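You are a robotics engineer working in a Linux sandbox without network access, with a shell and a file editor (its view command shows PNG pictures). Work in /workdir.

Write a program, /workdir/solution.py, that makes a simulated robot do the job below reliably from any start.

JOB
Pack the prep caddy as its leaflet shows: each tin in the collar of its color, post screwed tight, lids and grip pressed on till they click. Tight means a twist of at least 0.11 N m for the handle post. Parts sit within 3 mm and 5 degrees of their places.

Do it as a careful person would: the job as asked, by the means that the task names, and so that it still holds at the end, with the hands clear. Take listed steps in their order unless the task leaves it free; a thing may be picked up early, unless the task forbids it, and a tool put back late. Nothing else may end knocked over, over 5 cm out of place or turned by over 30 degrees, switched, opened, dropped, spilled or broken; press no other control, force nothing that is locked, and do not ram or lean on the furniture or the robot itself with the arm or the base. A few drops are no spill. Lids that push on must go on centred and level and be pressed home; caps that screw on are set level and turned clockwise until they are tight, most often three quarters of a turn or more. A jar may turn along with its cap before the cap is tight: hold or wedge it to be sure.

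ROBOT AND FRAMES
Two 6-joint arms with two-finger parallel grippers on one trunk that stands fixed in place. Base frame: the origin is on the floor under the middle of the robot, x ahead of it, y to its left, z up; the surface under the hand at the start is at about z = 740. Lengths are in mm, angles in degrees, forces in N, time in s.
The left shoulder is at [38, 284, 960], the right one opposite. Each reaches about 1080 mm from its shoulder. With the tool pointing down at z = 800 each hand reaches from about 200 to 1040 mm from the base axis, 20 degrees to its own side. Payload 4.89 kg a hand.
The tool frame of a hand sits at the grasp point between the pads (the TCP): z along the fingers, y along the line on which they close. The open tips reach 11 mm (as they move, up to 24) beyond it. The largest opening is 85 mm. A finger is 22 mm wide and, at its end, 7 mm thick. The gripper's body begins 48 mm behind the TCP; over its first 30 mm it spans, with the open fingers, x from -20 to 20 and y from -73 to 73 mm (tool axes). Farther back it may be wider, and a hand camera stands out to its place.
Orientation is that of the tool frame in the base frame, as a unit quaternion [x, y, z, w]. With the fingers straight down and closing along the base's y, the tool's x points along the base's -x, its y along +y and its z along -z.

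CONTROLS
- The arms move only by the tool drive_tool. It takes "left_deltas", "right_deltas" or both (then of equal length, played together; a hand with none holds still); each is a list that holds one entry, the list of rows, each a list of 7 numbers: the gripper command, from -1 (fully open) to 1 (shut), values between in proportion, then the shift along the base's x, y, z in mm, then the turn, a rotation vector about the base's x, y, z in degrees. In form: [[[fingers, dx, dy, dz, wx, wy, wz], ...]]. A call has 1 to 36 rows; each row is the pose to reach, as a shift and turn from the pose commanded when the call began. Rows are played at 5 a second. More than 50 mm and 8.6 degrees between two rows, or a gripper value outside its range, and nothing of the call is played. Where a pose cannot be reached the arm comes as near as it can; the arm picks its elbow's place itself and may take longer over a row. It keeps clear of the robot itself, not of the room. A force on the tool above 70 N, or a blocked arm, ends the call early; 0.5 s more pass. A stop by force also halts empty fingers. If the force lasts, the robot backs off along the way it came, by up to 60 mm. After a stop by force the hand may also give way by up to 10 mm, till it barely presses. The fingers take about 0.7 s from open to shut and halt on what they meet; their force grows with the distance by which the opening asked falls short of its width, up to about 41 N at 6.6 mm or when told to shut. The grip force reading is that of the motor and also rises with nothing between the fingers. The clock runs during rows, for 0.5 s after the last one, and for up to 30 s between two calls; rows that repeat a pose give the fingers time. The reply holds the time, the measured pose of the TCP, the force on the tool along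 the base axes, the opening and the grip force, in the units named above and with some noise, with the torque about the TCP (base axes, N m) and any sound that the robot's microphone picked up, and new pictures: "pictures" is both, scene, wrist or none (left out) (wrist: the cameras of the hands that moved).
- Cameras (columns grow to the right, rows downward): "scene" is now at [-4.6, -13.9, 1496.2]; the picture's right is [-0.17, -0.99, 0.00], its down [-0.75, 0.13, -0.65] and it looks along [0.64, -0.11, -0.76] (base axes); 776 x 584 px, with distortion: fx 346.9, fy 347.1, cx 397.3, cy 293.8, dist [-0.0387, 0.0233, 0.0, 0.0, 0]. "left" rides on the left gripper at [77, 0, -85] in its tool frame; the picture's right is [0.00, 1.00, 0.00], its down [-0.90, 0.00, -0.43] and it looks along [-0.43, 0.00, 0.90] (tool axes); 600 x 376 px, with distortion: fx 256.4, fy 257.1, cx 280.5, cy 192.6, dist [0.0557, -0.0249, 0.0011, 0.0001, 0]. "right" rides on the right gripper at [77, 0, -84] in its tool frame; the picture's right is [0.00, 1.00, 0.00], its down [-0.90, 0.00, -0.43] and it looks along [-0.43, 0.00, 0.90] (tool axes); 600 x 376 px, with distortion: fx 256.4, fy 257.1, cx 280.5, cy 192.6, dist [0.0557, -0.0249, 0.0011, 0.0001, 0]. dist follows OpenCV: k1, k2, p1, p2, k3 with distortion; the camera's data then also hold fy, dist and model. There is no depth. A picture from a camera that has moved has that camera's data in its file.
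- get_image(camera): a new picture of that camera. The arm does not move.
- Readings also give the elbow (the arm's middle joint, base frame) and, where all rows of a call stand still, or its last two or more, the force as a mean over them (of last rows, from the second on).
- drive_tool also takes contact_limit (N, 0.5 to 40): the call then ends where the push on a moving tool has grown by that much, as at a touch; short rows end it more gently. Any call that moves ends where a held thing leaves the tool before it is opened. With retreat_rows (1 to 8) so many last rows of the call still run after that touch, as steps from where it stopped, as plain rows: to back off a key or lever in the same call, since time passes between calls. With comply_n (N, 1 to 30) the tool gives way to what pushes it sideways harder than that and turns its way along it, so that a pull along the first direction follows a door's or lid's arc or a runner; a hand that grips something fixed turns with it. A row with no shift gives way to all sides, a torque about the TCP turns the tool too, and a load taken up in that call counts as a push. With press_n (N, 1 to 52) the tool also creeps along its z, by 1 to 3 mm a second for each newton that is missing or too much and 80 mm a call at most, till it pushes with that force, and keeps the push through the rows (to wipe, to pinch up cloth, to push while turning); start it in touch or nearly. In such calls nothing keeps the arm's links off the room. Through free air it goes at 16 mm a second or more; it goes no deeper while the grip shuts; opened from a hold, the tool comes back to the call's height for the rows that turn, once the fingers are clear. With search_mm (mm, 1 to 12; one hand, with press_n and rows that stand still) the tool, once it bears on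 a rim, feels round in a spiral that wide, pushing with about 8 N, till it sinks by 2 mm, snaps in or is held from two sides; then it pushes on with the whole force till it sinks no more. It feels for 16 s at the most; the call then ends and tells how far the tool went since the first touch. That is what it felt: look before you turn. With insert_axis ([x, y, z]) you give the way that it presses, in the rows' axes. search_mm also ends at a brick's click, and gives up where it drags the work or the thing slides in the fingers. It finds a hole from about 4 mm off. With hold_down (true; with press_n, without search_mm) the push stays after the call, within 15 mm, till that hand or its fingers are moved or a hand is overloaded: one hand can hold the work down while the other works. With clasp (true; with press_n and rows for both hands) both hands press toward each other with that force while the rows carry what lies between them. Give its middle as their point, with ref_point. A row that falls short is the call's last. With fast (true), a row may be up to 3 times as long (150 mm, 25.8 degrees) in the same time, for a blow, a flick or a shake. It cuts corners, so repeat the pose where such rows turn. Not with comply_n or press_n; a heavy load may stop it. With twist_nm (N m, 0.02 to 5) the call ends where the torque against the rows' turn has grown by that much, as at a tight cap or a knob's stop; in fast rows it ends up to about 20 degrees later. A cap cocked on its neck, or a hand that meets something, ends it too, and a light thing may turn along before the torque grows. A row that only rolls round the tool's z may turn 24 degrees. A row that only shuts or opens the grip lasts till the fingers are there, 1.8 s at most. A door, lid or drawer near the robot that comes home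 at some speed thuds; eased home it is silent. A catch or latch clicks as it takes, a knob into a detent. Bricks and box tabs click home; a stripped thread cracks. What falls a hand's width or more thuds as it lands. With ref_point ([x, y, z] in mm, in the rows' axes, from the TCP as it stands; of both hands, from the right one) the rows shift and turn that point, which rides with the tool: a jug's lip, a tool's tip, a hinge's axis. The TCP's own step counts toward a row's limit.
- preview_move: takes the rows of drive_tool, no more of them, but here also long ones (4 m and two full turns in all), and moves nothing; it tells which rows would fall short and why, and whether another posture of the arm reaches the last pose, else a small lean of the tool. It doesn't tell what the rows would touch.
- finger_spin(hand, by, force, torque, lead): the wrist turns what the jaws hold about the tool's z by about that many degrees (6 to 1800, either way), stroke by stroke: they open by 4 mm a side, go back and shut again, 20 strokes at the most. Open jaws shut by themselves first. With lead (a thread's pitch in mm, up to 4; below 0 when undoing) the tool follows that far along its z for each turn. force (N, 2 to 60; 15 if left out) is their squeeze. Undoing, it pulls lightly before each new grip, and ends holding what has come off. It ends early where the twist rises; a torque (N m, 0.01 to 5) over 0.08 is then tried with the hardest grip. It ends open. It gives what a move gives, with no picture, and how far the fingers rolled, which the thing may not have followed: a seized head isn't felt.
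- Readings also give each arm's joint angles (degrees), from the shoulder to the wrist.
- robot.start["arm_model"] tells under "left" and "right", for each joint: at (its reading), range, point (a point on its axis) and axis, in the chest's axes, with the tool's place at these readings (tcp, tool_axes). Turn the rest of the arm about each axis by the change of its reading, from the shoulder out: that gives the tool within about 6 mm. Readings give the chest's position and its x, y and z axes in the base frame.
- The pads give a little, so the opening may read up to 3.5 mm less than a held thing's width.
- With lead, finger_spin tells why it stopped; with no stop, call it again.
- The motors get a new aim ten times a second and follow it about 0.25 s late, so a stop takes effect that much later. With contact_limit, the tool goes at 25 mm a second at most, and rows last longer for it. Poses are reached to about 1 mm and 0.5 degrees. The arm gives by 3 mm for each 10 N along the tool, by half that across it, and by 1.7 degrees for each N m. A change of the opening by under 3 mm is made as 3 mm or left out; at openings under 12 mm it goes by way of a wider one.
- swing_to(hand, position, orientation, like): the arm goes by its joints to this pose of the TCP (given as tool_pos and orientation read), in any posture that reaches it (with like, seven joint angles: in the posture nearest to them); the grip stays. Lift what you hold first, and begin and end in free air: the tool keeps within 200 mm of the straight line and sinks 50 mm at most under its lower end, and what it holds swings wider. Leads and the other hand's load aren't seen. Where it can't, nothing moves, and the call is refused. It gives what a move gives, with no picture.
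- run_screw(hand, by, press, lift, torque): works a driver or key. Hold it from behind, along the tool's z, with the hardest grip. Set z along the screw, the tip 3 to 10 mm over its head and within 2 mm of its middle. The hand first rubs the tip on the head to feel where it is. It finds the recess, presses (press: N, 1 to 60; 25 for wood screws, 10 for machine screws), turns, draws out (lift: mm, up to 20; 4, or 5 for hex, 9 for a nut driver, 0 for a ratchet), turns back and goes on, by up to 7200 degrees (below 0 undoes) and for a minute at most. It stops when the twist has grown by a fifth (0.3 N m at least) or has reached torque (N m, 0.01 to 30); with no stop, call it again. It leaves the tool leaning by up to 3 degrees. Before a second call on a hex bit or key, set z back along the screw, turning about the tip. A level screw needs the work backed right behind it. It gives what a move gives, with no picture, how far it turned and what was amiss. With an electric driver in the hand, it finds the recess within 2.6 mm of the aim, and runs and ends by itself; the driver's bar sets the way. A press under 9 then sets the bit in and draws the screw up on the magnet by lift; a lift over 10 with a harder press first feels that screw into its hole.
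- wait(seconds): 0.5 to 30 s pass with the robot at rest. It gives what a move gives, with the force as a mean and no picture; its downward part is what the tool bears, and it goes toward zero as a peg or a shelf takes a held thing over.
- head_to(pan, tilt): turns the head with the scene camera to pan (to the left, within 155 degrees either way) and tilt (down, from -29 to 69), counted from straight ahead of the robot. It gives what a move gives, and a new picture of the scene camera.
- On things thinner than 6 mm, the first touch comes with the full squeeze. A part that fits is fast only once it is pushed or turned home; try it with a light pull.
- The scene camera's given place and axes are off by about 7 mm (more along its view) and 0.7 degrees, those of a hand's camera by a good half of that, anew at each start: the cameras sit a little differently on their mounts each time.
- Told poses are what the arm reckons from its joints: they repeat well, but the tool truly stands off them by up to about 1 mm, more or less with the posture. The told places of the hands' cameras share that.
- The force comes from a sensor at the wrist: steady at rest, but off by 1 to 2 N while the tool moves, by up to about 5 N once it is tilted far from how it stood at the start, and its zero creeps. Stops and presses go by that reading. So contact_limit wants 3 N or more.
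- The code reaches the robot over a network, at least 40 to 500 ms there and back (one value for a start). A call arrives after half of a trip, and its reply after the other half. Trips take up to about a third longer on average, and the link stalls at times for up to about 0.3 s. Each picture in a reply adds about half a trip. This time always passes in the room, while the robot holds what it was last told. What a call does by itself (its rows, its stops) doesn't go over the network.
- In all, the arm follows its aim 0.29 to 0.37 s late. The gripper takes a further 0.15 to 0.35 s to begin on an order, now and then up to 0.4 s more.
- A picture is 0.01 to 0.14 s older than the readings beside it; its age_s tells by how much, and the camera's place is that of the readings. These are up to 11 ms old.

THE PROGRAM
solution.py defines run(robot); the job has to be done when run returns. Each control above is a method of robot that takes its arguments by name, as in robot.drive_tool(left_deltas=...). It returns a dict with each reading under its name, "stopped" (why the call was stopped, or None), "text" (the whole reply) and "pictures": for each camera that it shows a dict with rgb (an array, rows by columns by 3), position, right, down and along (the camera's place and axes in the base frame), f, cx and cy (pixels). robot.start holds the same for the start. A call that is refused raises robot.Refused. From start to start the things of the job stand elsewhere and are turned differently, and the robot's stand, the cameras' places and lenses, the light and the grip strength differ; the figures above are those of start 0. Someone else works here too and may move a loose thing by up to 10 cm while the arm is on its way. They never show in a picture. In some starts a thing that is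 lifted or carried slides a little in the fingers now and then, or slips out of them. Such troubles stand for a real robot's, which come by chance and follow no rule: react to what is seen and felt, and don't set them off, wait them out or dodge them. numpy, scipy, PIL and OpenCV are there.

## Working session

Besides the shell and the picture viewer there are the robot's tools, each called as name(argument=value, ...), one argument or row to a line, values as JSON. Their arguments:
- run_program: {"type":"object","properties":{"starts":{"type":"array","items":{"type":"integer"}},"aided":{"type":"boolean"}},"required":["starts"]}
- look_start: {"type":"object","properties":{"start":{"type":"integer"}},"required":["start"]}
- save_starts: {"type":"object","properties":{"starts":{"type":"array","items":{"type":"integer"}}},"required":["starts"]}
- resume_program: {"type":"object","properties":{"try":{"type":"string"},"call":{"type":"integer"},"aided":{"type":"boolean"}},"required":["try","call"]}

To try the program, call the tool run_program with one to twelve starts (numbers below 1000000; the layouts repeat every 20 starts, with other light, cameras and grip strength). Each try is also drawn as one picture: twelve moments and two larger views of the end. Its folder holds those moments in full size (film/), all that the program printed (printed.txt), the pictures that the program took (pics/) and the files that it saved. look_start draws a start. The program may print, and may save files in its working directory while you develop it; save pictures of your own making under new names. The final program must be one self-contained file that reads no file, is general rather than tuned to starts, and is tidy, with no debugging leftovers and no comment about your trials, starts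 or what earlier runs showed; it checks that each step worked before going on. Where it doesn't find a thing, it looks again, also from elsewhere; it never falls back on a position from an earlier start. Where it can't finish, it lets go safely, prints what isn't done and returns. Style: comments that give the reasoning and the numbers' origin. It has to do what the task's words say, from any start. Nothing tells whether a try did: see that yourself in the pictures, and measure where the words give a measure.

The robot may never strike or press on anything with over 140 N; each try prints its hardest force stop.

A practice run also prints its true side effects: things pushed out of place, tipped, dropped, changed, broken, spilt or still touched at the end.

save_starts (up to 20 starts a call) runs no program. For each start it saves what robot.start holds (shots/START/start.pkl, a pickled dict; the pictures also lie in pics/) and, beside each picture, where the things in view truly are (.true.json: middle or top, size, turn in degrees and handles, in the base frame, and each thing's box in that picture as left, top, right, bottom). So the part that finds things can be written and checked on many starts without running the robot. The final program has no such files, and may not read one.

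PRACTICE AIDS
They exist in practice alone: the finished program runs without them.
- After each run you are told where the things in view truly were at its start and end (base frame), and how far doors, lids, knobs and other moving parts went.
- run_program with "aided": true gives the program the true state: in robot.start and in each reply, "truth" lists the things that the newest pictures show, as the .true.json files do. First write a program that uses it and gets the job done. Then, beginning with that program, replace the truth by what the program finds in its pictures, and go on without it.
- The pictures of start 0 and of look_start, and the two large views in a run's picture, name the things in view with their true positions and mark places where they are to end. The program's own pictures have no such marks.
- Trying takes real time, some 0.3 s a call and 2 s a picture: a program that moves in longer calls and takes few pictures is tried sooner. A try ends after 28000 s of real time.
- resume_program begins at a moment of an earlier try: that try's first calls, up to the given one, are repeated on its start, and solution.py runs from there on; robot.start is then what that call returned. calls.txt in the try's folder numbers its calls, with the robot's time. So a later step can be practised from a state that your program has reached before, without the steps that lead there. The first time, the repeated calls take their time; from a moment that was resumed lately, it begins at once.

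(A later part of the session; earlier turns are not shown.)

```bash
cd /workdir && cat dev/p5_arm.py dev/p6_plan.py
```

```text
# ---------------------------------------------------------------- the arms

class Setback(Exception):
    """A step didn't go as it should; the part is looked for and taken anew."""


class Linkage:
    """An arm's kinematics from the robot's own model, for many poses at once."""

    ELBOW, WRIST, ROLL = 3, 5, 6

    def __init__(self, model, chest_position, chest_axes):
        frame = np.array(chest_axes, float)
        self.home = np.array(model["at"], float)
        self.limits = np.array(model["range"], float)
        self.points = chest_position + np.array([*model["point"], model["tcp"]]) @ frame
        self.axes = unit(np.array([*model["axis"], *model["tool_axes"]]) @ frame)
        self.roll_sign = np.sign(self.axes[self.ROLL] @ self.axes[-1])

    def forward(self, joints):
        """Points of the joints and the TCP; axes of the joints and the tool."""
        points = np.tile(self.points, (len(joints), 1, 1))
        axes = np.tile(self.axes, (len(joints), 1, 1))
        for j in range(self.ROLL, -1, -1):
            spin = turn((joints[:, j] - self.home[j])[:, None] * self.axes[j]).transpose(0, 2, 1)
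            points[:, j + 1:] = (points[:, j + 1:] - self.points[j]) @ spin + self.points[j]
            axes[:, j + 1:] = axes[:, j + 1:] @ spin
        return points, axes

    def solve(self, positions, tools):
        """Joint angles and joint places for tool poses, and which of them are in reach."""
        joints = np.tile(self.home, (len(positions), 1))
        lever = 200.0       # weighs the tool's direction against its place
        for _ in range(16):
            points, axes = self.forward(joints)
            miss = np.hstack([positions - points[:, -1], lever * (tools[:, :, 2] - axes[:, -1])])
            hinges = axes[:, :self.ROLL]
            rates = np.dstack([np.cross(hinges, points[:, -1:] - points[:, :self.ROLL]),
                               lever * np.cross(hinges, axes[:, -1:])])
            step = np.degrees(np.linalg.solve(rates @ rates.transpose(0, 2, 1) + 50 * np.eye(6),
                                              rates @ miss[..., None]))[..., 0]
            joints[:, :self.ROLL] += step / np.maximum(abs(step).max(1, keepdims=True) / 20, 1)
            # With the elbow bent by 18 degrees, 10 mm of reach are left: more than
            # the model's 6 mm of error.
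            joints[:, self.ELBOW] = np.maximum(joints[:, self.ELBOW], 18)
        roll = np.degrees(np.arctan2((tools[:, :, 0] * axes[:, -2]).sum(1),
                                     (tools[:, :, 0] * axes[:, -3]).sum(1)))
        joints[:, self.ROLL] = (joints[:, self.ROLL] + self.roll_sign * roll + 180) % 360 - 180
        moving = self.limits[:, 0] < self.limits[:, 1]
        spare = np.minimum(joints - self.limits[:, 0], self.limits[:, 1] - joints)[:, moving]
        # Near a straight wrist, small turns of the tool need wide swings of the joints.
        bent = np.sin(np.radians(joints[:, self.WRIST])) > 0.35
        # Nearer in, the wrist meets its own upper arm or the trunk, by preview_move.
        wrist = points[:, self.WRIST]
        unfolded = (np.hypot(*(wrist - self.points[0]).T[:2]) > 225) & (wrist[:, 0] > 195)
        reached = np.linalg.norm(miss, axis=1) < 1
        return joints, points, reached & (spare.min(1) > 8) & bent & unfolded

    def within_reach(self, position, axes):
        """The pose itself, or the nearest one toward or away from the base that is in reach."""
        outward = unit(at_height(position - self.points[0], 0))
        places = position + np.array([0, -10, 10, -20, 20, -35, 35, -55, 55])[:, None] * outward
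        return places[self.solve(places, np.array([axes] * len(places)))[2].argmax()], axes


GIVE = 0.5               # mm that the aim lies deeper than the tool for each newton of push
# The left hand's place of rest: ahead of its arm's base, out of the other's way
# and of the head's view. The right one's is opposite.
PARKING = np.array([420.0, 430.0, 1010.0])


def eased(count):
    """Fractions of a move that starts and ends gently; its top speed is 1.5 of the mean."""
    t = np.arange(1, count + 1) / count
    return t * t * (3 - 2 * t)


class Arm:
    """One hand: its moves, fingers and camera."""

    def __init__(self, robot, name):
        start = robot.start
        self.robot, self.name = robot, name
        self.side = 1 if name == "left" else -1
        self.linkage = Linkage(start["arm_model"][name], start["chest position"],
                               start["chest axes"])
        self.camera = Camera()
        self.reply = start
        self.aim = self.position, self.axes     # the commanded pose, which rows count from
        self.fingers = 1 - 2 * min(self.gap / FULL_GAP, 1)
        self.in_hand = None                     # the part that is held, in tool axes
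        self.sounds = []

    @property
    def position(self):
        return np.array(self.reply[f"{self.name}_tool_pos"], float)

    @property
    def axes(self):
        return Rotation.from_quat(self.reply[f"{self.name}_orientation"]).as_matrix()

    @property
    def gap(self):
        return self.reply[f"{self.name}_finger_gap"]

    @property
    def load(self):
        """The held part where it is now."""
        part = self.in_hand
        return part and part.posed(self.position + self.axes @ part.centre, self.axes @ part.axis)

    @load.setter
    def load(self, part):
        self.in_hand = part.posed((part.centre - self.position) @ self.axes, part.axis @ self.axes)

    def take(self, reply, aim=None):
        """Take in a reply. Without an aim, the call has left the tool where it reads."""
        self.reply = reply
        if reply.get("heard"):
            self.sounds.append(str(reply["heard"]))
        position, axes = aim or (self.position, self.axes)
        # Poses are reached to about 1 mm, so only a greater miss shows a wrong tally.
        trust = np.clip(np.linalg.norm(self.position - position) / 2, 0.4, 1) ** 2
        self.aim = (position + trust * (self.position - position),
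                    turn(trust * turn_vector(self.axes @ axes.T)) @ axes)
        # The pads may read 3.5 mm under a held thing's width.
        if self.in_hand and self.gap < 2 * self.in_hand.kind.radius - 6:
            self.in_hand = None
            raise Setback("it slipped out of the fingers")
        return reply

    def play(self, poses, **options):
        """Play poses as rows. True if the tool got to the last one."""
        position, axes = self.aim
        rows = [[float(x) for x in (self.fingers, *(p - position), *turn_vector(a @ axes.T))]
                for p, a in poses]
        reply = self.robot.drive_tool(**{f"{self.name}_deltas": [rows]}, **options)
        miss = np.linalg.norm(reply[f"{self.name}_tool_pos"] - poses[-1][0])
        arrived = not reply["stopped"] and miss < 3 and "press_n" not in options
        self.take(reply, poses[-1] if arrived else None)
        return arrived

    def path(self, *stations, step, start=None):
        """Poses through the stations, within the limits of a row."""
        stations = [start or self.aim, *stations]
        rolls = self.linkage.solve(*map(np.array, zip(*stations)))[0][:, Linkage.ROLL]
        poses = []
        for (p0, a0), (p1, a1), change in zip(stations, stations[1:], np.diff(rolls)):
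            tip = turn_vector(swing(a0[:, 2], a1[:, 2]))
            roll = turn_vector((turn(tip) @ a0).T @ a1)[2]
            # Roll the way round that keeps the last joint inside its range.
            roll += 360 * np.round((self.linkage.roll_sign * change - roll) / 360)
            rows = 1.5 * max(np.linalg.norm(p1 - p0) / step, np.linalg.norm([*tip, roll]) / 8.2)
            poses += [(p0 + t * (p1 - p0), turn(t * tip) @ a0 @ turn([0, 0, t * roll]))
                      for t in eased(int(rows) + 1)]
            # The arm follows a third of a second late; a pause keeps it from cutting the corner.
            poses += poses[-1:] if rows > 0.1 else []
        return poses

    def move(self, *stations, step=45.0):
        poses = self.path(*stations, step=step)
        while poses:
            # A call has 36 rows at most; its turn is kept under half a circle.
            turned = [np.linalg.norm(turn_vector(a @ self.aim[1].T)) > 160 for _, a in poses[:35]]
            count = (turned + [True]).index(True) + 1
            if not self.play(poses[:count]):
                reason = self.reply["stopped"] or "out of reach"
                self.play([self.aim] * 4)       # lets the fingers show whether they are empty
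                raise Setback(f"a move ended early: {reason}")
            poses = poses[count:]

    def back_off(self, distance):
        """Draw back along the fingers, as far as the arm can, and count anew from there."""
        position, axes = self.aim
        self.play(self.path((position - distance * axes[:, 2], axes), step=20.0))

    def feel(self, position, limit=5.0):
        """Go slowly to a place. True if something was touched on the way."""
        start, axes = self.aim
        count = min(int(np.linalg.norm(position - start) / 2) + 1, 20)
        poses = [(start + (position - start) * (i + 1) / count, axes) for i in range(count)]
        return not self.play(poses, contact_limit=limit)

    def press(self, force, **options):
        """Push straight down, and return the height reached.

        The push would outlast the call, so it is taken off again.
        """
        self.play([self.aim] * 8, press_n=force, insert_axis=[0, 0, -1], **options)
        position, axes = self.aim
        push = max(self.reply[f"{self.name}_ft_force"][2], 0)
        self.play([(position + share * GIVE * push * UP, axes) for share in eased(3)])
        self.take(self.reply)
        return position[2]

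    def spin(self, **options):
        reply = self.take(self.robot.finger_spin(hand=self.name, **options))
        self.fingers = 1 - 2 * self.gap / FULL_GAP      # it ends with the fingers just open
        return reply

    def clicked(self):
        return any(word in sound for sound in self.sounds for word in ("snap", "click"))

    def open_to(self, gap):
        fingers = 1 - 2 * min(gap / FULL_GAP, 1)
        self.in_hand = None
        if fingers != self.fingers:
            self.fingers = fingers
            self.play([self.aim])

    def grip(self, part):
        self.open_to(0)
        if not -4 < self.gap - 2 * part.kind.radius < 2.5:
            raise Setback(f"the fingers shut to {self.gap} mm, which isn't its width")
        self.load = part

    def look(self):
        picture = self.robot.get_image(camera=self.name)["pictures"][self.name]
        return View(picture, self.camera, (self.position, self.axes, self.gap))


# ---------------------------------------------------------------- planning

def hand_balls(gap):
    """The hand as balls (x, y, z, radius) in tool axes; the pads are bare points."""
    half, tip = gap / 2, tip_reach(gap)
    finger = [(x, half + out, tip - back, 0) for x in (-11, 0, 11)
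              for back, out in ((0, 0), (0, 7), (12, 9), (24, 11), (36, 12))]
    finger += [(x, half + out, tip - 48, 11) for x in (-8, 8) for out in (8, 21)]
    finger += [(0, 53, -68, 21), (0, 27, -68, 21)]
    body = [(0, 0, -68, 21), (0, 0, -110, 42), (0, 0, -150, 44), (0, 0, -195, 48)]
    camera = [(82, 0, -97, 30), (50, 0, -115, 25)]
    return np.array(finger + [(x, -y, z, r) for x, y, z, r in finger] + body + camera, float)


def part_balls(part):
    """Bare points round a part, in the frame that its pose is given in."""
    points = [foot + h * axis + radius * spokes(axis)[::6]
              for foot, axis, radius, length in part.cylinders() for h in (0, length / 2, length)]
    return np.pad(np.vstack(points), ((0, 0), (0, 1)))


def outside(*overhangs):
    """Distance from a body, given how far a point lies beyond each of its faces."""
    overhangs = np.array(overhangs)
    return np.linalg.norm(np.maximum(overhangs, 0), axis=0) + np.minimum(overhangs.max(0), 0)


class Scene:
    """Where everything was last seen."""

    def __init__(self, caddy, board, leaflet):
        self.caddy, self.board, self.leaflet = caddy, board, leaflet
        self.loose = []
        self.pins = []

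    def things(self, but=None):
        return [thing for thing in (self.caddy, *self.loose) if thing is not but]

    def after(self, part, pose):
        """The scene as it would be with one part moved."""
        scene = copy(self)
        scene.loose = [pose if p is part else p for p in self.loose]
        return scene

    def beyond_board(self, points):
        """How far points lie outside the board's edge, seen from above."""
        return outside(*np.moveaxis(abs(self.board.local(points)[..., :2]) - BOARD_HALF, -1, 0))

    def above_floor(self, points):
        return np.minimum(points[..., 2] - TABLE_Z,
                          outside(self.beyond_board(points), points[..., 2] - BOARD_Z))

    def from_things(self, points, but=None):
        x, y, z = np.moveaxis(self.leaflet.local(points), -1, 0)
        run, half_width, rise = LEAFLET_SHAPE[2]
        distance = outside((z * run - x * rise) / np.hypot(run, rise), abs(y) - half_width, z - rise)
        # The leaflet's stand is 193 mm deep; what lies behind it hasn't been looked at.
        distance = np.minimum(distance, 193 - x)
        for foot, axis, radius, length in cylinders_of(self.things(but)) + self.pins:
            height = (points - foot) @ axis
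            out = np.linalg.norm(points - foot - height[..., None] * axis, axis=-1)
            distance = np.minimum(distance, outside(out - radius, abs(height - length / 2) - length / 2))
        return distance

    def bears(self, part):
        """Whether a part could rest so: neither sunk into anything nor in mid-air."""
        points = part_balls(part)[:, :3]
        return abs(np.minimum(self.above_floor(points), self.from_things(points, part)).min()) < 6

    def room(self, arm, positions, tools, balls, but=None):
        """Free millimetres round hand and wrist at each pose; -99 where it can't be taken."""
        _, joints, in_reach = arm.linkage.solve(positions, tools)
        points = positions[:, None] + balls[:, :3] @ tools.transpose(0, 2, 1)
        # The wrist's housings: at its first two joints, and behind the tool.
        wrist = np.stack([joints[:, 4], joints[:, 5], positions - 250 * tools[:, :, 2]], 1)
        points, radii = np.hstack([points, wrist]), np.r_[balls[:, 3], 70, 70, 62]
        over_floor = self.above_floor(points) - np.where(radii > 0, radii + 5, 0.3)
        free = (self.from_things(points, but) - radii).min(1)
        # The other arm is parked, and fills the space from its base to its hand.
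        x, y, _ = np.moveaxis(joints[:, 4:], -1, 0)
        apart = np.hypot(np.maximum(x - PARKING[0], 0), y + arm.side * PARKING[1]).min(1) > 220
        return np.where(in_reach & apart & (over_floor.min(1) > 0), free, -99.0)

    def free_spots(self, part):
        """Level, open places on the board or just before it, the handiest first."""
        grid = level_grid(self.board.centre - [70, 0, 0], 150, 320, 20).reshape(-1, 3)
        edge = self.beyond_board(grid)
        grid[:, 2] = np.where(edge > 0, TABLE_Z, BOARD_Z)
        free = self.from_things(np.c_[grid[:, :2], np.full(len(grid), BOARD_Z + 6)], part)
        size = np.hypot(part.kind.radius, part.kind.height / 2)
        cost = (np.linalg.norm(grid - part.centre, axis=1) - 4 * np.minimum(free, 110)
                + 0.5 * np.linalg.norm(grid - self.caddy.centre, axis=1))
        spots = []
        for i in np.argsort(cost):
            if (abs(edge[i]) > size + 20 and free[i] > size + 25
                    and all(level_distance(grid[i], s) > 90 for s in spots)):
                spots.append(grid[i])
        return spots[:5]


@dataclass
class Plan:
    """One carry: how the tool takes the part, and the pose in which it leaves it."""
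    arm: Arm
    position: np.ndarray
    axes: np.ndarray
    gap: float
    goal: Part
    cost: float


# Height on the axis at which the pads hold a part, and how far the tips go past it.
# The tips stay above the collars with a tin and above the lids with the post.
HOLDS = {TIN: (30.0, 11.0), LID: (8.0, 6.0), POST: (78.0, 15.0), GRIP: (24.0, 14.0)}
LET_GO = 10.0            # the fingers open by this much to leave a part
STEEPEST = 56.0          # beyond this lean the hand's body meets the table


def holding_poses(part, pitches):
    """Tool poses round a part's axis, for each pitch about the closing line.

    Flat pads hold a round part at any such pitch. So the same grip can take a
    part that leans or lies, or reach a far collar with the hand leaning.
    """
    kind = part.kind
    level = np.cross(part.axis, UP) if 3 < part.tilt < 177 else across(part.axis)[1]
    closing = turn(np.arange(0, 360, 15)[:, None] * part.axis) @ unit(level)
    straight = np.stack([np.cross(closing, -part.axis), closing,
                         np.broadcast_to(-part.axis, closing.shape)], -1)
    tools = straight @ turn(pitches[:, None] * [0, 1, 0])[:, None]
    height, bite = HOLDS[kind]
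    sin, cos = abs(np.sin(np.radians(pitches))), np.cos(np.radians(pitches))
    # The pads' corners, 11 mm to each side, keep 2 mm from whatever the part rests on.
    depth = np.where(cos > 0, height, kind.height - height)
    bite = np.minimum(bite, (depth - 2 - 11 * sin) / np.maximum(abs(cos), 0.01))
    bite = np.where(sin < 0.5, bite, np.minimum(
        bite, (kind.radius - 2 - 11 * abs(cos)) / np.maximum(sin, 0.01)))
    back = (tip_reach(2 * kind.radius) - bite)[:, None, None]
    return part.foot + height * part.axis - back * tools[..., 2], tools


def pose_costs(scene, arm, positions, tools, gaps, but=None):
    """How awkward it is to work in each pose, with the fingers between two gaps."""
    lean = np.degrees(np.arccos(np.clip(-tools[..., 2, 2], -1, 1)))
    usable = lean < STEEPEST
    # The fingers come and go along the tool's axis.
    balls = np.vstack([hand_balls(min(gaps)),
                       *(hand_balls(max(gaps)) - [0, 0, back, 0] for back in (0, 35))])
    room = np.full(lean.shape, -99.0)
    if usable.any():
        at, axes = positions[usable], tools[usable]
        above = arm.linkage.solve(at - 55 * axes[:, :, 2] + 20 * UP, axes)[2]
        room[usable] = np.where(above, scene.room(arm, at, axes, balls, but), -99.0)
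    yaw = np.degrees(np.arccos(np.clip(tools[..., 1, 1], -1, 1)))
    cost = 2 * np.maximum(14 - room, 0) + 0.004 * lean ** 2 + 0.04 * yaw
    return np.where(room > 2, cost, np.inf)


def plan_carry(scene, arm, part, goal, most_pitch):
    """The best way for an arm to bring a part into the goal's pose, or None."""
    pitches = np.arange(-most_pitch, most_pitch + 1, 7.5)
    width = 2 * part.kind.radius
    leave = pose_costs(scene, arm, *holding_poses(goal, pitches), (width, width + LET_GO), part)
    positions, tools = holding_poses(part, pitches)
    plans = []
    for margin, penalty in ((22, 0), (12, 6)):
        take = pose_costs(scene, arm, positions, tools, (width, width + margin), part)
        cost = take + (leave.min(1) + 0.3 * np.minimum(abs(pitches), 30) + penalty)[:, None]
        best = np.unravel_index(cost.argmin(), cost.shape)
        plans.append(Plan(arm, positions[best], tools[best], width + margin, goal, cost[best]))
    return cheapest(plans)


def cheapest(plans):
    return min((p for p in plans if p and np.isfinite(p.cost)), key=lambda p: p.cost, default=None)


def plan_fitting(scene, arms, part, seat):
    """A carry straight to the seat. The pitch is kept small, or a push would turn the part."""
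    arms = sorted(arms, key=lambda arm: arm.side * (scene.caddy.centre[1] - part.centre[1]))
    for arm in arms:
        plan = plan_carry(scene, arm, part, seat, 22.5)
        if plan:
            return plan
    return None


def plan_restaging(scene, arms, part, seat, may_lay=True):
    """A carry to a free place from which the part can go on.

    It is stood upright if the hand can do that. Otherwise it is laid down with
    its top toward the robot, where a leaning hand can take it.
    """
    arms = sorted(arms, key=lambda arm: arm.side * (scene.caddy.centre[1] - part.centre[1]))
    spots = scene.free_spots(part)
    for arm in arms:
        for axes in ([UP], heading(np.array([120.0, 180.0, 240.0])))[:1 + may_lay]:
            for spot in spots:
                goals = [part.posed(spot + resting_height(part.kind, a) * UP, a) for a in axes]
                plans = [plan_carry(scene, arm, part, goal, 180) for goal in goals]
                for plan in filter(None, plans):
                    after = scene.after(part, plan.goal)
                    onward = (plan_fitting(after, arms, plan.goal, seat) if plan.goal.tilt < 1 else
                              plan_restaging(after, [arm], plan.goal, seat, may_lay=False))
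                    plan.cost += onward.cost if onward else np.inf
                if cheapest(plans):
                    return cheapest(plans)
    return None


def handiest(scene, arm, positions, tools, gaps):
    """The least awkward of some poses; the hand isn't turned for a small gain."""
    change = np.linalg.norm(turn_vector(tools @ arm.axes.T), axis=1)
    cost = pose_costs(scene, arm, positions, tools, gaps) + 0.2 * np.minimum(change, 15)
    if not np.isfinite(cost.min()):
        raise Setback("there is no room for the hand")
    return positions[cost.argmin()], tools[cost.argmin()]


def placing_pose(scene, arm, goal):
    """The tool's pose that puts the load, as it now lies in the fingers, into the goal's."""
    tools = (turn(np.arange(0, 360, 15)[:, None] * goal.axis)
             @ swing(arm.load.axis, goal.axis) @ arm.axes)
    offset = (arm.load.centre - arm.position) @ arm.axes
    return handiest(scene, arm, goal.centre - tools @ offset, tools, (arm.gap, arm.gap + LET_GO))


def pressing_pose(scene, arm, point):
    """A pose with the lowest edge of the shut fingertips at a point."""
    tools = np.array([downward(*pair) for pair in product(range(-90, 91, 15), (0, 10, 20))])
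    edge = -11 * np.sign(np.round(tools[:, 2, :1], 3)) * tools[:, :, 0]
    return handiest(scene, arm, point - edge - tip_reach(0) * tools[:, :, 2], tools, (0,))


def viewing_pose(scene, arm, target, distance, yaw, pitch):
    """A free pose that points the fingers at the target, as near as may be to the one asked."""
    changes = np.array(list(product((0, 40, 90), (0, -20, 20, -45, 45), (0, -10, 10, 20, 35))))
    tools = np.array([downward(yaw + y, pitch + p) for _, y, p in changes])
    positions = target - (distance + changes[:, :1]) * tools[:, :, 2]
    room = scene.room(arm, positions, tools, hand_balls(arm.gap))
    cost = np.where(room > 25, abs(changes) @ (0.4, 0.5, 1.0), np.inf)
    return (positions[cost.argmin()], tools[cost.argmin()]) if np.isfinite(cost.min()) else None


def route(scene, arm, position, axes):
    """Stations of a free way to a pose: up, across and down, round the near side if need be.

    A load stays low, so that it hasn't far to fall if it slips. The empty hand
    passes over the height of a standing post, which someone may have moved.
    """
    start, start_axes = arm.aim
    balls = hand_balls(arm.gap)
    if arm.in_hand:
        balls = np.vstack([balls, part_balls(arm.in_hand)])
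    lowest = BOARD_Z + 15 + (TIN.height if arm.in_hand else POST.height)
    hang = max((balls[:, 3] - balls[:, :3] @ a[2]).max() for a in (start_axes, axes))
    far = level_distance(start, position) > 30
    level = max(min(start[2], position[2]), lowest + hang if far else 0)
    halfway = arm.path((position, axes), step=10)
    middle, middle_axes = halfway[len(halfway) // 2]
    ways = []
    for rise, pull in sorted(product((0, 15, 30, 55, 90, 140), (0, 70, 150, 260)),
                             key=lambda way: way[0] + 0.3 * way[1]):
        stations = [(at_height(start, max(start[2], level + rise)), start_axes),
                    (at_height(middle - [pull, 0, 0], max(middle[2], level + rise)), middle_axes),
                    (at_height(position, max(position[2], level + rise)), axes)]
        stations = [arm.linkage.within_reach(*s) for s in (stations if pull else stations[::2])]
        poses = arm.path(*stations[1:], step=25, start=stations[0])
        ways.append((scene.room(arm, *map(np.array, zip(*poses)), balls).min(), stations))
        if ways[-1][0] > (15 if far else 5):
            break
    room, stations = max(ways, key=lambda way: way[0])
    if room < 0:
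        raise Setback("there is no free way for the hand")
    return [*stations, (position, axes)]
```

```bash
cd /workdir && cat dev/p7_look.py dev/p8_job.py
```

```text
# ---------------------------------------------------------------- looking round

STEPS = (*product((TIN, LID), COLOURS), (POST, None), (GRIP, None))

# Stands for the hand's camera: (distance of the TCP from the target, yaw, pitch).
CALIBRATION_STANDS = ((162, 0, 0), (117, 80, 0), (117, -80, 0), (57, 0, 0), (82, 0, 25),
                      (97, 0, -20))
CLOSE_STANDS = ((130, 75, 20), (130, -75, 20), (140, 0, 0))
WIDE_STANDS = ((180, 70, 12), (180, -70, 12), (200, 0, 0))


class Bench:
    """The robot at its table: it gets about and keeps the scene up to date."""

    def __init__(self, robot):
        self.robot = robot
        self.arms = [Arm(robot, "right"), Arm(robot, "left")]
        self.scene = None
        self.busy = None        # the arm that is over the table; the other one is parked
        self.lost = []          # places from which a part has gone

    def arm_for(self, point):
        return self.arms[int(point[1] > self.scene.caddy.centre[1])]

    def park(self, arm):
        pose = PARKING * [1, arm.side, 1], downward()
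        arm.move(*(route(self.scene, arm, *pose) if self.scene else [pose]))

    def travel(self, arm, position, axes):
        if self.busy not in (arm, None):
            self.park(self.busy)
        self.busy = arm
        arm.move(*route(self.scene, arm, position, axes), step=30.0 if arm.in_hand else 45.0)

    def watch(self, arm, target, stands):
        """Pictures of a place from those of the stands that the hand can get near."""
        views = []
        for stand in stands:
            pose = viewing_pose(self.scene, arm, target, *stand)
            if pose:
                self.travel(arm, *pose)
                views.append(arm.look())
        return views

    def glance(self, pan=0.0, tilt=50.0):
        return View(self.robot.head_to(pan=pan, tilt=tilt)["pictures"]["scene"], Camera())

    def set_up(self):
        """Find the caddy with the head, calibrate the hands' cameras on it, find the rest."""
        for arm in self.arms:
            self.park(arm)
        for pan, tilt in ((0, 50), (20, 42), (-20, 58)):
            view = self.glance(pan, tilt)
            caddy = spot_caddy(view)
            # Real collars score over 0.3, chance rings of colour under 0.2.
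            if caddy.quality > 0.24:
                break
        else:
            raise Setback("the caddy is nowhere to be seen")
        board = find_board([view], caddy)
        scene = self.scene = Scene(caddy, board, find_leaflet([view], board))
        views = []
        for arm in self.arms:
            close_ups = self.watch(arm, scene.caddy.centre, CALIBRATION_STANDS)
            scene.caddy = calibrate(close_ups, scene.caddy)
            views += close_ups[:1] + self.survey(arm)
        scene.board = find_board(views, scene.caddy)
        scene.leaflet = find_leaflet(nearest_views(views, scene.leaflet.centre, 6), scene.board)
        self.gather(views, scene.board.centre, (270, 560))

    def survey(self, arm):
        """Overlapping pictures of an arm's half of the board and the table round it."""
        offsets = ((140, 190), (0, 190), (-140, 190), (-140, 360), (0, 360), (140, 360))
        return [view for x, y in offsets for view in self.watch(
            arm, self.scene.board.centre + [x, y * arm.side, 0], WIDE_STANDS[-1:])]

    def open_steps(self):
        return [step for step in STEPS if step not in self.scene.caddy.fitted]

    def next_steps(self):
        """The leaflet leaves the order free among the tins and among the lids."""
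        return [step for step in self.open_steps() if step[0] is self.open_steps()[0][0]]

    def occupant(self, seat):
        """The part, if any, that is on its seat but hasn't been made fast and checked."""
        return next((p for p in self.scene.loose if (p.kind, p.colour) == (seat.kind, seat.colour)
                     and p.tilt < 5 and level_distance(p.centre, seat.centre) < 3
                     and abs(p.floor - seat.floor) < 6), None)

    def missing(self):
        wanted = [(kind, colour_of(kind, collar)) for kind, collar in self.open_steps()]
        for part in self.scene.loose:
            wanted.remove((part.kind, part.colour))
        return wanted

    def gather(self, views, middle, half):
        """Add the missing parts that the views show; each find uncovers fainter ones."""
        for step in self.next_steps():
            seat = self.scene.caddy.seat(*step)
            if ((seat.kind, seat.colour) in self.missing() and not self.occupant(seat)
                    and sits(nearest_views(views, seat.centre, 3), seat, self.scene.things())):
                self.scene.loose.append(seat)
        while self.missing():
            found = find_parts(views, self.missing(), middle, half, self.scene)
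            self.scene.loose += found
            if not found:
                return

    def review(self, views, but=None):
        """Strike off the loose parts that these pictures should show, but don't."""
        for part in [p for p in self.scene.loose if p is not but]:
            others = self.scene.things(part)
            telling = [view for view in views if in_plain_sight(view, part, others)]
            if telling:
                seen = fit(telling, part, leeway((2, 2, 1), 3), others, (3, 2))
                if resemblance(telling, seen, others) < GONE:
                    self.lose(part)

    def lose(self, part):
        self.scene.loose.remove(part)
        self.lost.append(part.centre)

    def look_round(self, spot):
        spot = at_height(spot, BOARD_Z)
        views = self.watch(self.arm_for(spot), spot, WIDE_STANDS)
        if views:
            self.review(views)
            self.gather(views, spot, (200, 200))

    def recover(self):
        """Look for what is missing: where it was, where the head sees its colour, all over."""
        for spot in self.lost[::-1]:
            if self.missing():
                self.look_round(spot)
        if self.missing():
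            self.park(self.busy)
            spots = candidate_spots([self.glance()], self.missing(), self.scene.board.centre,
                                    (400, 800), self.scene)
            for _, _, spot in spots[:4]:
                if self.missing():
                    self.look_round(spot)
        if self.missing():
            views = [view for arm in self.arms for view in self.survey(arm)]
            self.review(views)
            self.gather(views, self.scene.board.centre, (330, 620))
        self.lost = []

    def update(self, part, seen):
        """Replace a loose part by the way it has just been seen."""
        if not seen or seen.quality < THERE:
            self.lose(part)
            raise Setback(f"the {part} is no longer where it was")
        self.scene = self.scene.after(part, seen)
        return seen

    def inspect(self, part):
        """A part's pose from above, and also from the sides unless it stands flat."""
        views = self.watch(self.arm_for(part.centre), part.centre,
                           CLOSE_STANDS if part.tilt > 1 else CLOSE_STANDS[-1:])
        self.review(views[-1:], part)
        others = self.scene.things(part)
        seen = (settle(views, part, others) if part.tilt <= 1 and views else
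                locate(views, part.kind, part.colour, part.centre, [part.floor], others))
        return self.update(part, seen), views

    def follow_caddy(self, view, others=()):
        """Bring the caddy's place up to date; it is loose, and each part may nudge it."""
        caddy = fit([view], self.scene.caddy, leeway((1, 1, 0.01), (0.001, 0.001, 0.5)), others)
        if caddy.quality < FOUND:
            raise Setback("the caddy is no longer where it was")
        self.scene.caddy = caddy


# ---------------------------------------------------------------- the job

# How far above its seat a part can first touch (collar, tin's rim, stud, peg),
# and how far above it the part rests until it is pressed or screwed home.
LEAD_IN = {TIN: 12.0, LID: 9.0, POST: 14.0, GRIP: 11.0}
RESTS = {TIN: 0.0, LID: 1.2, POST: 4.2, GRIP: 1.3}
PUSHES = (25, 40, 52)    # push fits take up to 45 N; 52 is the most that the tool gives
TIGHT = 0.18             # N m: the job's 0.11, with room for the sensor's error
THREAD_PITCH = 1.25      # that of an 8 mm stud


class Packer(Bench):
    """Takes the parts one by one and fits them."""

    def choose(self):
        """The next step and a part for it. Easy ones go first, which makes room."""
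        pairs = [(step, part) for step in self.next_steps() for part in self.scene.loose
                 if (part.kind, part.colour) == (step[0], colour_of(*step))]
        if not pairs:
            self.lost.append(self.scene.caddy.centre)
            raise Setback(f"a {self.next_steps()[0][0].name} is nowhere to be seen")

        def effort(pair):
            part = pair[1]
            free = self.scene.from_things(part.centre, part) - part.kind.radius
            return part.tilt + 2 * max(40 - free, 0) + 0.02 * level_distance(
                part.centre, self.scene.caddy.centre)
        return min(pairs, key=effort)

    def plan(self, part, seat):
        plan = (plan_fitting(self.scene, self.arms, part, seat)
                or plan_restaging(self.scene, self.arms, part, seat))
        if not plan:
            raise Setback(f"no hand can get at the {part}")
        return plan

    def pick(self, plan, part, views):
        """Take a part, after a last look with the tips just clear of it."""
        arm = plan.arm
        reach = (part_balls(part)[:, :3] - plan.position) @ plan.axes[:, 2]
        back = tip_reach(plan.gap) - reach.min() + 12
        arm.open_to(plan.gap)
        self.travel(arm, plan.position - back * plan.axes[:, 2], plan.axes)
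        view = arm.look()
        self.review([view], part)
        others = self.scene.things(part)
        seen = settle([*views, view], part, others)
        # Only the newest picture tells whether it is still there.
        seen.quality = agreement([view], seen, others)
        self.update(part, seen)
        if self.lost or np.linalg.norm(seen.centre - part.centre) > 4:
            raise Setback("something has been moved")
        twist = swing(part.axis, seen.axis)
        position, axes = seen.centre + twist @ (plan.position - part.centre), twist @ plan.axes
        arm.move((position - (back - 6) * axes[:, 2], axes))
        if arm.feel(position) and np.linalg.norm(arm.position - position) > 2.5:
            self.lose(seen)
            raise Setback(f"the fingers met something beside the {part}")
        self.scene.loose.remove(seen)
        arm.grip(seen)
        if part.kind is POST and part.tilt < 1:
            # The post stands on a pin in the board.
            self.scene.pins.append((seen.foot, UP, 5.0, 14.0))
        arm.move((arm.aim[0] + 30 * UP, arm.aim[1]), step=12.0)

    def measure_load(self, arm, view):
        """How the part lies in the fingers. It can slide and swivel only along the pads."""
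        load, axes = arm.load, arm.axes
        snug = fit([view], load, leeway((2, 0.5, 1), (1, 1.5, 0.5), axes), reaches=(6, 4, 3, 2))
        shifts = level_grid([0, 0, 0], 14, 14, 1.5).reshape(-1, 3)[:, :2] @ axes[:, ::2].T
        slid = best_of(sweep([view], load.nudged(np.r_[0, 0, 0, pitch * axes[:, 1]]), shifts)
                       for pitch in range(-30, 31, 3))
        slid = fit([view], slid, leeway((4, 0.5, 4), (3, 6, 3), axes))
        arm.load = slid if slid.quality > snug.quality + 0.08 else snug

    def hover(self, arm, goal, height):
        """Hold the load over a goal, a function of the scene, till the pictures agree."""
        position, axes = placing_pose(self.scene, arm, goal())
        for _ in range(4):
            self.travel(arm, position + height * UP, axes)
            view = arm.look()
            self.measure_load(arm, view)
            if level_distance(goal().centre, self.scene.caddy.centre) < PLATE_RADIUS:
                self.follow_caddy(view, [arm.load])
            miss, lean = level_distance(arm.load.foot, goal().foot), angle_between(
                arm.load.axis, goal().axis)
            position, axes = placing_pose(self.scene, arm, goal())
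            if miss < 3 and lean < 3:
                return position, axes
        raise Setback(f"the {arm.load} keeps shifting in the fingers")

    def lower(self, arm, position, axes, lead):
        """Feel down till the load rests. Returns how far above the position that is."""
        arm.move((position + (lead + 4) * UP, axes), step=12.0)
        # The arm gives, so aiming 5 mm too deep makes a push of 10 N at most.
        if not (arm.feel(position - 5 * UP) or arm.feel(position - 12 * UP)):
            raise Setback(f"the {arm.load} met nothing")
        return arm.position[2] - position[2]

    def let_go(self, arm):
        arm.open_to(arm.gap + LET_GO)
        arm.back_off(45)

    def set_down(self, arm, goal):
        self.lower(arm, *self.hover(arm, lambda: goal, 25), 8)
        self.scene.loose.append(goal)
        self.let_go(arm)

    def insert(self, arm, step):
        """Set the load into or onto its seat, feeling round for it if it bears on a rim."""
        kind = step[0]
        for _ in range(3):
            position, axes = self.hover(arm, lambda: self.scene.caddy.seat(*step),
                                        LEAD_IN[kind] + 14)
            # Halfway between resting in its seat and standing on the rim.
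            limit = (RESTS[kind] + LEAD_IN[kind]) / 2 - 1
            if (self.lower(arm, position, axes, LEAD_IN[kind]) < limit
                    or arm.press(10, search_mm=4) - position[2] < limit):
                self.scene.loose.append(self.scene.caddy.seat(*step))
                return self.let_go(arm)
        raise Setback(f"the {arm.load} won't go onto its seat")

    def press_home(self, arm, seat):
        """Push on the part's middle with shut fingertips, harder and harder till it clicks."""
        position, axes = pressing_pose(self.scene, arm, seat.foot + seat.kind.height * UP)
        arm.move((position + 25 * UP, axes), step=20.0)
        arm.open_to(0)
        self.lower(arm, position, axes, 3)
        for force in PUSHES:
            # Giving way sideways keeps the push from dragging the caddy.
            arm.press(force, comply_n=3)
            if arm.clicked():
                break
        arm.back_off(45)
        return arm.clicked()

    def screw_home(self, arm, seat):
        """Spin the post down from right above it, till the wrist feels the twist."""
        positions, tools = holding_poses(seat, np.zeros(1))
        width = 2 * POST.radius
        position, axes = handiest(self.scene, arm, positions[0] + RESTS[POST] * UP, tools[0],
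                                  (width + LET_GO,))
        arm.move((position + 45 * UP, axes), step=20.0)
        tight = False
        if not arm.feel(position):
            for _ in range(4):
                reply = arm.spin(by=1440, force=30, torque=TIGHT, lead=THREAD_PITCH)
                tight = "rose to the torque" in reply["text"]
                if tight:
                    break
        self.let_go(arm)
        return tight

    def finish(self, arm, step):
        """Make a part fast on its seat; the step counts only if it is then seen there."""
        seat = self.scene.caddy.seat(*step)
        part = self.occupant(seat)
        if level_distance(arm.position, seat.centre) > 40:
            self.watch(arm, seat.foot + seat.kind.height * UP, [(50, 0, 0)])
        self.scene.loose.remove(part)
        fasten = {LID: self.press_home, POST: self.screw_home, GRIP: self.press_home}
        if seat.kind in fasten and not fasten[seat.kind](arm, seat):
            raise Setback(f"the {seat} didn't go home")
        view = arm.look()
        self.follow_caddy(view, [seat])
        if not sits([view], self.scene.caddy.seat(*step), self.scene.things()):
            raise Setback(f"the {seat} doesn't sit in its place")
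        self.scene.caddy.fitted += (step,)
        arm.sounds.clear()

    def advance(self):
        """Carry one part: to its seat, or to a place where it can be taken better."""
        if self.lost:
            self.recover()
        for step in self.next_steps():
            if self.occupant(self.scene.caddy.seat(*step)):
                return self.finish(self.busy, step)
        step, part = self.choose()
        part, views = self.inspect(part)
        seat = self.scene.caddy.seat(*step)
        plan = self.plan(part, seat)
        self.pick(plan, part, views)
        if plan.goal is seat:
            return self.insert(plan.arm, step)
        return self.set_down(plan.arm, plan.goal)

    def free_hand(self):
        """After a setback: put down what is still held, and get the fingers clear."""
        arm = self.busy
        self.lost.append(arm.position)
        if not arm.in_hand:
            return self.let_go(arm)
        load = arm.load
        for axis, spot in product((UP, load.axis), self.scene.free_spots(load)):
            goal = load.posed(spot + resting_height(load.kind, axis) * UP, axis)
            try:
                placing_pose(self.scene, arm, goal)
            except Setback:
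                continue
            return self.set_down(arm, goal)

    def pack(self):
        self.set_up()
        for kind in (TIN, LID, POST, GRIP):
            setbacks, upset = 0, False
            while any(step[0] is kind for step in self.open_steps()):
                try:
                    if upset:
                        self.free_hand()
                    upset = False
                    self.advance()
                except Setback as setback:
                    print(f"Setback: {setback}.")
                    setbacks, upset = setbacks + 1, True
                    if setbacks > 5:
                        raise


def run(robot):
    packer = Packer(robot)
    try:
        packer.pack()
    except Setback as setback:
        print(f"Gave up, as {setback}.")
        packer.free_hand()
    packer.park(packer.busy)
    for kind, collar in packer.open_steps():
        print(f"Not done: the {kind.name}" + (f" of the {collar} collar." if collar else "."))
```

```bash
cd /workdir && cat dev/debug.py dev/data.py dev/rep.sh dev/ed.py; ls runs
```

```text
# ======== development logging (not in the final file)
import builtins as _b, pickle as _pk, time as _tm, traceback as _tb, copy as _cp
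np.set_printoptions(precision=1, suppress=True, linewidth=200)
_L = open('log.txt', 'w'); _V = []; _S = {'n': 0, 'P': None, 't': 0, 'truth': None}
def print(*a, **k):
    if str(a[0]).startswith('Not done') and _S.setdefault('nd', a[0]) != a[0]: return
    _b.print(*a, **k)
def _log(*a): print(f"[{_S['n']} {_S['t']:.0f}s]", *a, file=_L, flush=True)
def _p(p): return 'None' if p is None else f"{p}{p.centre} t{p.tilt:.1f}@{np.degrees(np.arctan2(p.axis[1], p.axis[0])):.0f} q{p.quality:.2f}"
def _R(R): return f"lean{angle_between(R[:,2],-UP):.0f} yaw{np.degrees(np.arctan2(-R[0,1],R[1,1])):.0f}"
def _t(p): return p and (p.kind.name, p.colour, p.centre, p.axis, p.quality)
class _Rob:
    def __init__(s, r): s._r = r; s.start = r.start; s.Refused = r.Refused
    def __getattr__(s, k):
        f = getattr(s._r, k)
        def g(**kw):
            r = f(**kw); _S['n'] += 1; _S['t'] = r.get('time_s', _S['t']); _S['last'] = r
            h = kw.get('hand') or ('left' if 'left_deltas' in kw else 'right')
            opt = {a: b for a, b in kw.items() if 'deltas' not in a and a != 'insert_axis'}
            if k in ('drive_tool', 'finger_spin'):
                x = [l for l in r['text'].split('\n') if not l.startswith(('time_s', 'left_', 'right_', 'chest', 'head p')) and 'mean' not in l and 'joints allow' not in l]
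                x = ' | '.join(x).replace('the force on the tool changed by as much as was asked', 'TOUCH')
                if 'TOUCH' in x: x = 'TOUCH ' + str(r.get('heard') or '')
                if opt or x: _log('    ', h[0], opt, r[h + '_tool_pos'], 'F', r[h + '_ft_force'], 'gap', r[h + '_finger_gap'], x[:330])
            return r
        return g
def _wrap(o, name, after=None, before=None):
    f = getattr(o, name) if not isinstance(o, dict) else o[name]
    def g(*a, **k):
        if before: before(*a, **k)
        r = f(*a, **k)
        if after: after(r, *a, **k)
        return r
    if isinstance(o, dict): o[name] = g
    else: setattr(o, name, g)
def _look(v, arm):
    sc = _S['P'].scene; pic = {k: x for k, x in _S['last']['pictures'][arm.name].items() if k != 'rgb'}
    _V.append(dict(n=_S['n'], cam=arm.name, pic=pic, tool=v.tool, seat=arm.camera.seat.copy(), cast=arm.camera.cast.copy(), truth=_S['last'].get('truth'),
                   load=_t(arm.load), loose=[_t(p) for p in sc.loose], caddy=(sc.caddy.centre, sc.caddy.yaw, [(k.name, c) for k, c in sc.caddy.fitted]),
                   board=(sc.board.centre, sc.board.yaw), leaflet=(sc.leaflet.centre, sc.leaflet.yaw), pins=list(sc.pins),
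                   where=[f.name for f in _tb.extract_stack() if f.name != 'g'][-4:-1]))
_wrap(Arm, 'look', _look)
_wrap(globals(), 'calibrate', lambda r, v, c: _log('cal', len(v), r.centre, round(r.yaw, 1), round(r.quality, 2), v[0].camera.seat, 'from', c.centre, round(c.quality, 2)))
_wrap(globals(), 'find_parts', lambda r, v, w, *a: _log('found', len(r), 'of', len(w), 'in', len(v), '; '.join(map(_p, r))))
def _sits(r, v, seat, o):
    seen = fit(v, seat, leeway((1.5, 1.5, 1), 0.3), o, (3, 2, 2)); _log('  sits', r, seat, seen.centre - seat.centre, round(resemblance(v, seen, o), 2))
_wrap(globals(), 'sits', _sits)
_wrap(Bench, 'set_up', lambda r, s: _log('board', s.scene.board.centre, 'leaflet', s.scene.leaflet.centre, round(s.scene.leaflet.quality, 2)))
_wrap(Bench, 'update', before=lambda s, a, b: _log('  seen', _p(b), 'd', b and b.centre - a.centre))
_wrap(Bench, 'lose', before=lambda s, p: _log('  LOSE', _p(p)))
_wrap(Bench, 'follow_caddy', lambda r, s, *a: _log('  caddy', s.scene.caddy.centre, round(s.scene.caddy.yaw, 1), round(s.scene.caddy.quality, 2)))
_wrap(Packer, 'choose', lambda r, s: _log('STEP', r[0][0].name, r[0][1], _p(r[1])))
_wrap(Packer, 'plan', lambda r, s, p, seat: _log('  plan', r.arm.name, _R(r.axes), 'gap', r.gap, 'cost', round(r.cost), '' if r.goal is seat else 'RESTAGE ' + _p(r.goal)))
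_wrap(Packer, 'measure_load', before=lambda s, arm, v: _S.update(old=arm.in_hand),
      after=lambda r, s, arm, v: _log('  load', _p(arm.load), 'slid', arm.in_hand.centre - _S['old'].centre, round(angle_between(arm.in_hand.axis, _S['old'].axis), 1), 'gap', arm.gap))
_wrap(Packer, 'lower', lambda r, *a: _log('  proud', round(r, 1)))
_wrap(Packer, '__init__', lambda r, s, *a: _S.update(P=s))
_wrap(Setback, '__init__', lambda r, s, *a: _log('  SETBACK', *a, [f.name for f in _tb.extract_stack() if f.name != 'g'][-5:-1]))
_run = run
def run(robot):
    t0 = _tm.process_time()
    try: _run(_Rob(robot))
    except Exception: _log(_tb.format_exc()); print('CRASH', _tb.format_exc()[-400:])
    _pk.dump(_V, open('views.pkl', 'wb')); _log('END cpu', round(_tm.process_time() - t0), 'pics', len(_V))
import sys,pickle,time,glob,json; sys.path.insert(0,'dev')
from core import *
from mont import mont
np.set_printoptions(precision=2,suppress=True,linewidth=200)
NAMES={'onion':(TIN,'purple'),'poblano':(TIN,'green'),'chile':(TIN,'red'),'beans':(TIN,'white'),'garlic':(TIN,'yellow'),'lid':(LID,'glass'),'post':(POST,'brown'),'grip':(GRIP,'brown')}
def truth(s):
    T={}
    for c in ['scene','left','right']:
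        for t in json.load(open(f'shots/{s%20}/pics/000_{c}.true.json'))['things']: T[(t['name'],tuple(t['centre']))]=t
    return list(T.values())
def surveys():
    cal=pickle.load(open('dev/cal004.pkl','rb'))
    for f in sorted(glob.glob('runs/004*/log.pkl')):
        L=pickle.load(open(f,'rb')); s=int(f.split('start')[1].split('/')[0]); V={}
        for h in ('left','right'):
            cam=Camera(); cam.seat,c,w=cal[f,h]; cam.cast=w[1:]-[0.13,-0.09]
            V[h]=[View(p,cam,(p['tcp'],p['R'],p['gap'])) for p in L if p['cam']==h]
        yield s,V,c
def draw(view,things,box=None,k=2,others=()):
    im=cv2.resize(view.rgb,None,fx=k,fy=k,interpolation=cv2.INTER_CUBIC)
    for t in things:
        _,px,_,l=trace(view,t,others)
        for u in px[:,::2][l[:,::2]>0]: cv2.circle(im,tuple(np.round(u*k+(k-1)/2).astype(int)),1,(0,255,255),-1)
    if box:
        u=np.round(view.project(things[0].centre)*k).astype(int); im=np.pad(im,((box*k,)*2,(box*k,)*2,(0,0))); u=np.clip(u,0,[600*k,376*k]); im=im[u[1]:u[1]+2*box*k,u[0]:u[0]+2*box*k]
    return im
KINDS={k.name:k for k in (TIN,LID,POST,GRIP)}
def mkpart(t): return t and Part(KINDS[t[0]],*t[1:])
class Run:
    def __init__(s,pat):
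        s.dir=sorted(glob.glob(f'runs/*{pat}'))[-1]; s.V={v['n']:v for v in pickle.load(open(s.dir+'/views.pkl','rb'))}
        F=sorted((f for f in glob.glob(s.dir+'/pics/*.png') if 'scene' not in f and '/000_' not in f),key=lambda f:int(f.split('/')[-1].split('_')[0])); s.F=dict(zip(s.V,F))
    def view(s,n):
        v=s.V[n]; cam=Camera(); cam.seat,cam.cast=v['seat'],v['cast']
        return View(dict(v['pic'],rgb=cv2.imread(s.F[n])[...,::-1].copy()),cam,v['tool'])
    def scene(s,n):
        v=s.V[n]; c=v['caddy']; sc=Scene(Caddy(c[0],c[1],0,tuple((KINDS[k],x) for k,x in c[2])),Panel(BOARD_SHAPE,*v['board']),Panel(LEAFLET_SHAPE,*v['leaflet']))
        sc.loose=[mkpart(t) for t in v['loose']]; sc.pins=v['pins']; return sc
    def load(s,n): return mkpart(s.V[n]['load'])
def P(p): return 'None' if p is None else f"{p}{p.centre.round(1)} t{p.tilt:.1f}@{np.degrees(np.arctan2(p.axis[1], p.axis[0])):.0f} q{p.quality:.2f}"
#!/bin/bash
# short report of a batch: rep.sh 010
for d in /workdir/runs/$1_*; do echo "== $(basename $d) searches $(grep -c search_mm $d/log.txt) press40 $(grep -c "press_n': 40" $d/log.txt) press52 $(grep -c "press_n': 52" $d/log.txt) $(grep END $d/log.txt)"
grep -E "SETBACK|LOSE|found|RESTAGE|Error" $d/log.txt | grep -v "found 12 of 12" | cut -c1-${2:-130} | head -${3:-8}
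python3 - $d <<'P'
import re,sys
for l in open(sys.argv[1]+'/log.txt'):
    m=re.search(r'q([\d.-]+) slid \[(.*)\] ([\d.]+)',l)
    if m and (max(abs(float(x)) for x in m.group(2).split())>2.2 or float(m.group(3))>2.5 or float(m.group(1))<0.42): print(l.strip()[:130])
P
done
def sub(path, *pairs):
    s=open(path).read()
    for a,b in zip(pairs[::2],pairs[1::2]):
        assert s.count(a)==1,(s.count(a),a)
        s=s.replace(a,b)
    open(path,'w').write(s)
002_start0
003_start0
004_start22
004_start23
004_start25
004_start29
004_start31
004_start32
004_start34
004_start36
005_start40
006_start40
006_start42
006_start45
007_start40
007_start42
007_start45
008_start40
009_start40
009_start42
009_start45
010_start41
010_start43
010_start44
010_start46
010_start47
010_start48
010_start49
010_start50
010_start51
010_start52
```

```bash
cd /workdir && cat runs/010_start50/printed.txt | tail -20; grep -n "" runs/010_start50/log.txt | awk -F: '{print}' | sed -n '/^[0-9]*: *19[0-9] /,$p' | cut -c1-220 | head -120
```

```text
Setback: the purple tin is no longer where it was.
Setback: it slipped out of the fingers.
Setback: the lid didn't go home.
Setback: the lid didn't go home.
Setback: the lid didn't go home.
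Setback: the lid didn't go home.
Setback: the lid didn't go home.
Gave up, as the lid didn't go home.
Not done: the lid of the red collar.
```

```bash
cd /workdir && awk '{n=substr($1,2)+0} n>=170 && n<=250' runs/010_start50/log.txt | cut -c1-200 | head -90; ls runs/010_start50 runs/010_start50/film
```

```text
[170 366s]      r {'contact_limit': 5.0} [556.8, 55.0, 842.4] F [-0.9, 1.0, 1.9] gap 0.0 TOUCH 
[170 366s]   proud 0.9
[171 368s]      r {'press_n': 25, 'comply_n': 3} [556.9, 55.2, 840.8] F [-3.7, -1.0, 25.6] gap 0.0 heard: snap
[174 372s]   caddy [622.8  54.8 768. ] 179.9 0.7
[174 372s]   sits True lid [0.1 0.3 0. ] 0.62
[174 372s] STEP lid green lid[ 487.3 -188.5  758. ] t0.0@162 q0.60
[176 376s]   seen lid[ 486.9 -188.3  758. ] t0.0@7 q0.56 d [-0.4  0.2  0. ]
[176 376s]   plan right lean0 yaw0 gap 76.0 cost 22 
[179 380s]   seen lid[ 486.9 -188.2  758. ] t0.0@-11 q0.64 d [-0.   0.1 -0. ]
[181 384s]      r {'contact_limit': 5.0} [487.2, -188.2, 774.8] F [-0.6, 0.7, 0.6] gap 76.4 
[185 392s]   load lid[601.7  -7.8 834.3] t0.4@-36 q0.71 slid [ 0.7 -0.3 -0.3] 0.1 gap 53.6
[185 392s]   caddy [622.8  54.6 768. ] 179.9 0.68
[187 397s]      r {'contact_limit': 5.0} [603.2, -7.6, 829.7] F [-0.9, 0.6, 1.0] gap 53.6 TOUCH 
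[187 397s]   proud 2.0
[193 406s]      r {'contact_limit': 5.0} [602.7, -8.2, 842.5] F [-1.0, 0.5, 1.1] gap 0.0 TOUCH 
[193 406s]   proud 1.0
[194 409s]      r {'press_n': 25, 'comply_n': 3} [602.8, -8.3, 840.5] F [-2.3, -1.1, 25.4] gap 0.0 heard: snap
[197 412s]   caddy [623.1  54.8 768. ] 180.1 0.67
[197 412s]   sits True lid [-0.  -0.1  0.1] 0.59
[197 412s] STEP lid red lid[ 573.  -225.1  758. ] t0.0@-106 q0.62
[199 416s]   seen lid[ 573.  -225.3  758. ] t0.0@20 q0.54 d [-0.1 -0.2  0. ]
[199 416s]   plan right lean0 yaw0 gap 76.0 cost 22 
[202 420s]   seen lid[ 573.  -225.2  758. ] t0.0@-6 q0.62 d [-0.   0.1 -0. ]
[204 424s]      r {'contact_limit': 5.0} [573.2, -225.1, 775.0] F [0.0, 0.3, 0.4] gap 76.7 
[207 430s]      r {} [575.1, -220.3, 866.0] F [-0.7, 0.0, 0.2] gap 12.5 heard: thud | stopped in row 7 (right hand): the held thing left the tool; the commanded pose is now the measured one
[207 430s]   SETBACK it slipped out of the fingers ['travel', 'move', 'play', 'take']
[215 449s]   sits False lid [ 0.  -0.5 -0.4] 0.1
[215 449s]   sits True lid [-0.  -1.  -0.8] 0.4
[221 460s]      r {'contact_limit': 5.0} [676.7, 94.0, 838.0] F [-0.8, -0.2, 3.7] gap 0.0 
[222 462s]      r {'contact_limit': 5.0} [676.7, 94.1, 838.0] F [-0.5, 0.0, 1.3] gap 0.0 TOUCH 
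[222 462s]   proud -3.5
[223 464s]      r {'press_n': 25, 'comply_n': 3} [676.7, 94.0, 837.9] F [-2.7, -1.3, 25.2] gap 0.0 
[225 468s]      r {'press_n': 40, 'comply_n': 3} [675.6, 93.0, 837.7] F [-4.2, -2.2, 39.2] gap 0.0 
[227 472s]      r {'press_n': 52, 'comply_n': 3} [674.4, 92.1, 837.8] F [-3.0, -1.0, 51.1] gap 0.0 
[229 475s]   SETBACK the lid didn't go home ['run', 'pack', 'advance', 'finish']
[238 500s]   sits False lid [ 0.8 -0.2 -0.3] 0.1
[238 500s]   sits True lid [1.1 1.3 0.2] 0.35
[242 508s]      l {'contact_limit': 5.0} [676.8, 93.6, 837.8] F [-0.2, 0.0, 0.2] gap 0.0 TOUCH 
[242 508s]   proud -3.7
[243 511s]      l {'press_n': 25, 'comply_n': 3} [676.8, 93.6, 837.6] F [-3.2, 0.1, 25.0] gap 0.0 
[245 515s]      l {'press_n': 40, 'comply_n': 3} [675.2, 94.0, 837.6] F [-1.2, 0.9, 38.4] gap 0.0 
[247 518s]      l {'press_n': 52, 'comply_n': 3} [672.6, 95.0, 837.7] F [-0.1, -0.8, 50.7] gap 0.0 
[249 522s]   SETBACK the lid didn't go home ['run', 'pack', 'advance', 'finish']
runs/010_start50:
calls.txt
film
film.png
log.txt
pics
printed.txt
solution.py
views.pkl

runs/010_start50/film:
00_0s.png
01_18s.png
02_51s.png
03_78s.png
04_105s.png
05_151s.png
06_203s.png
07_253s.png
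08_332s.png
09_416s.png
10_544s.png
11_652s.png
```

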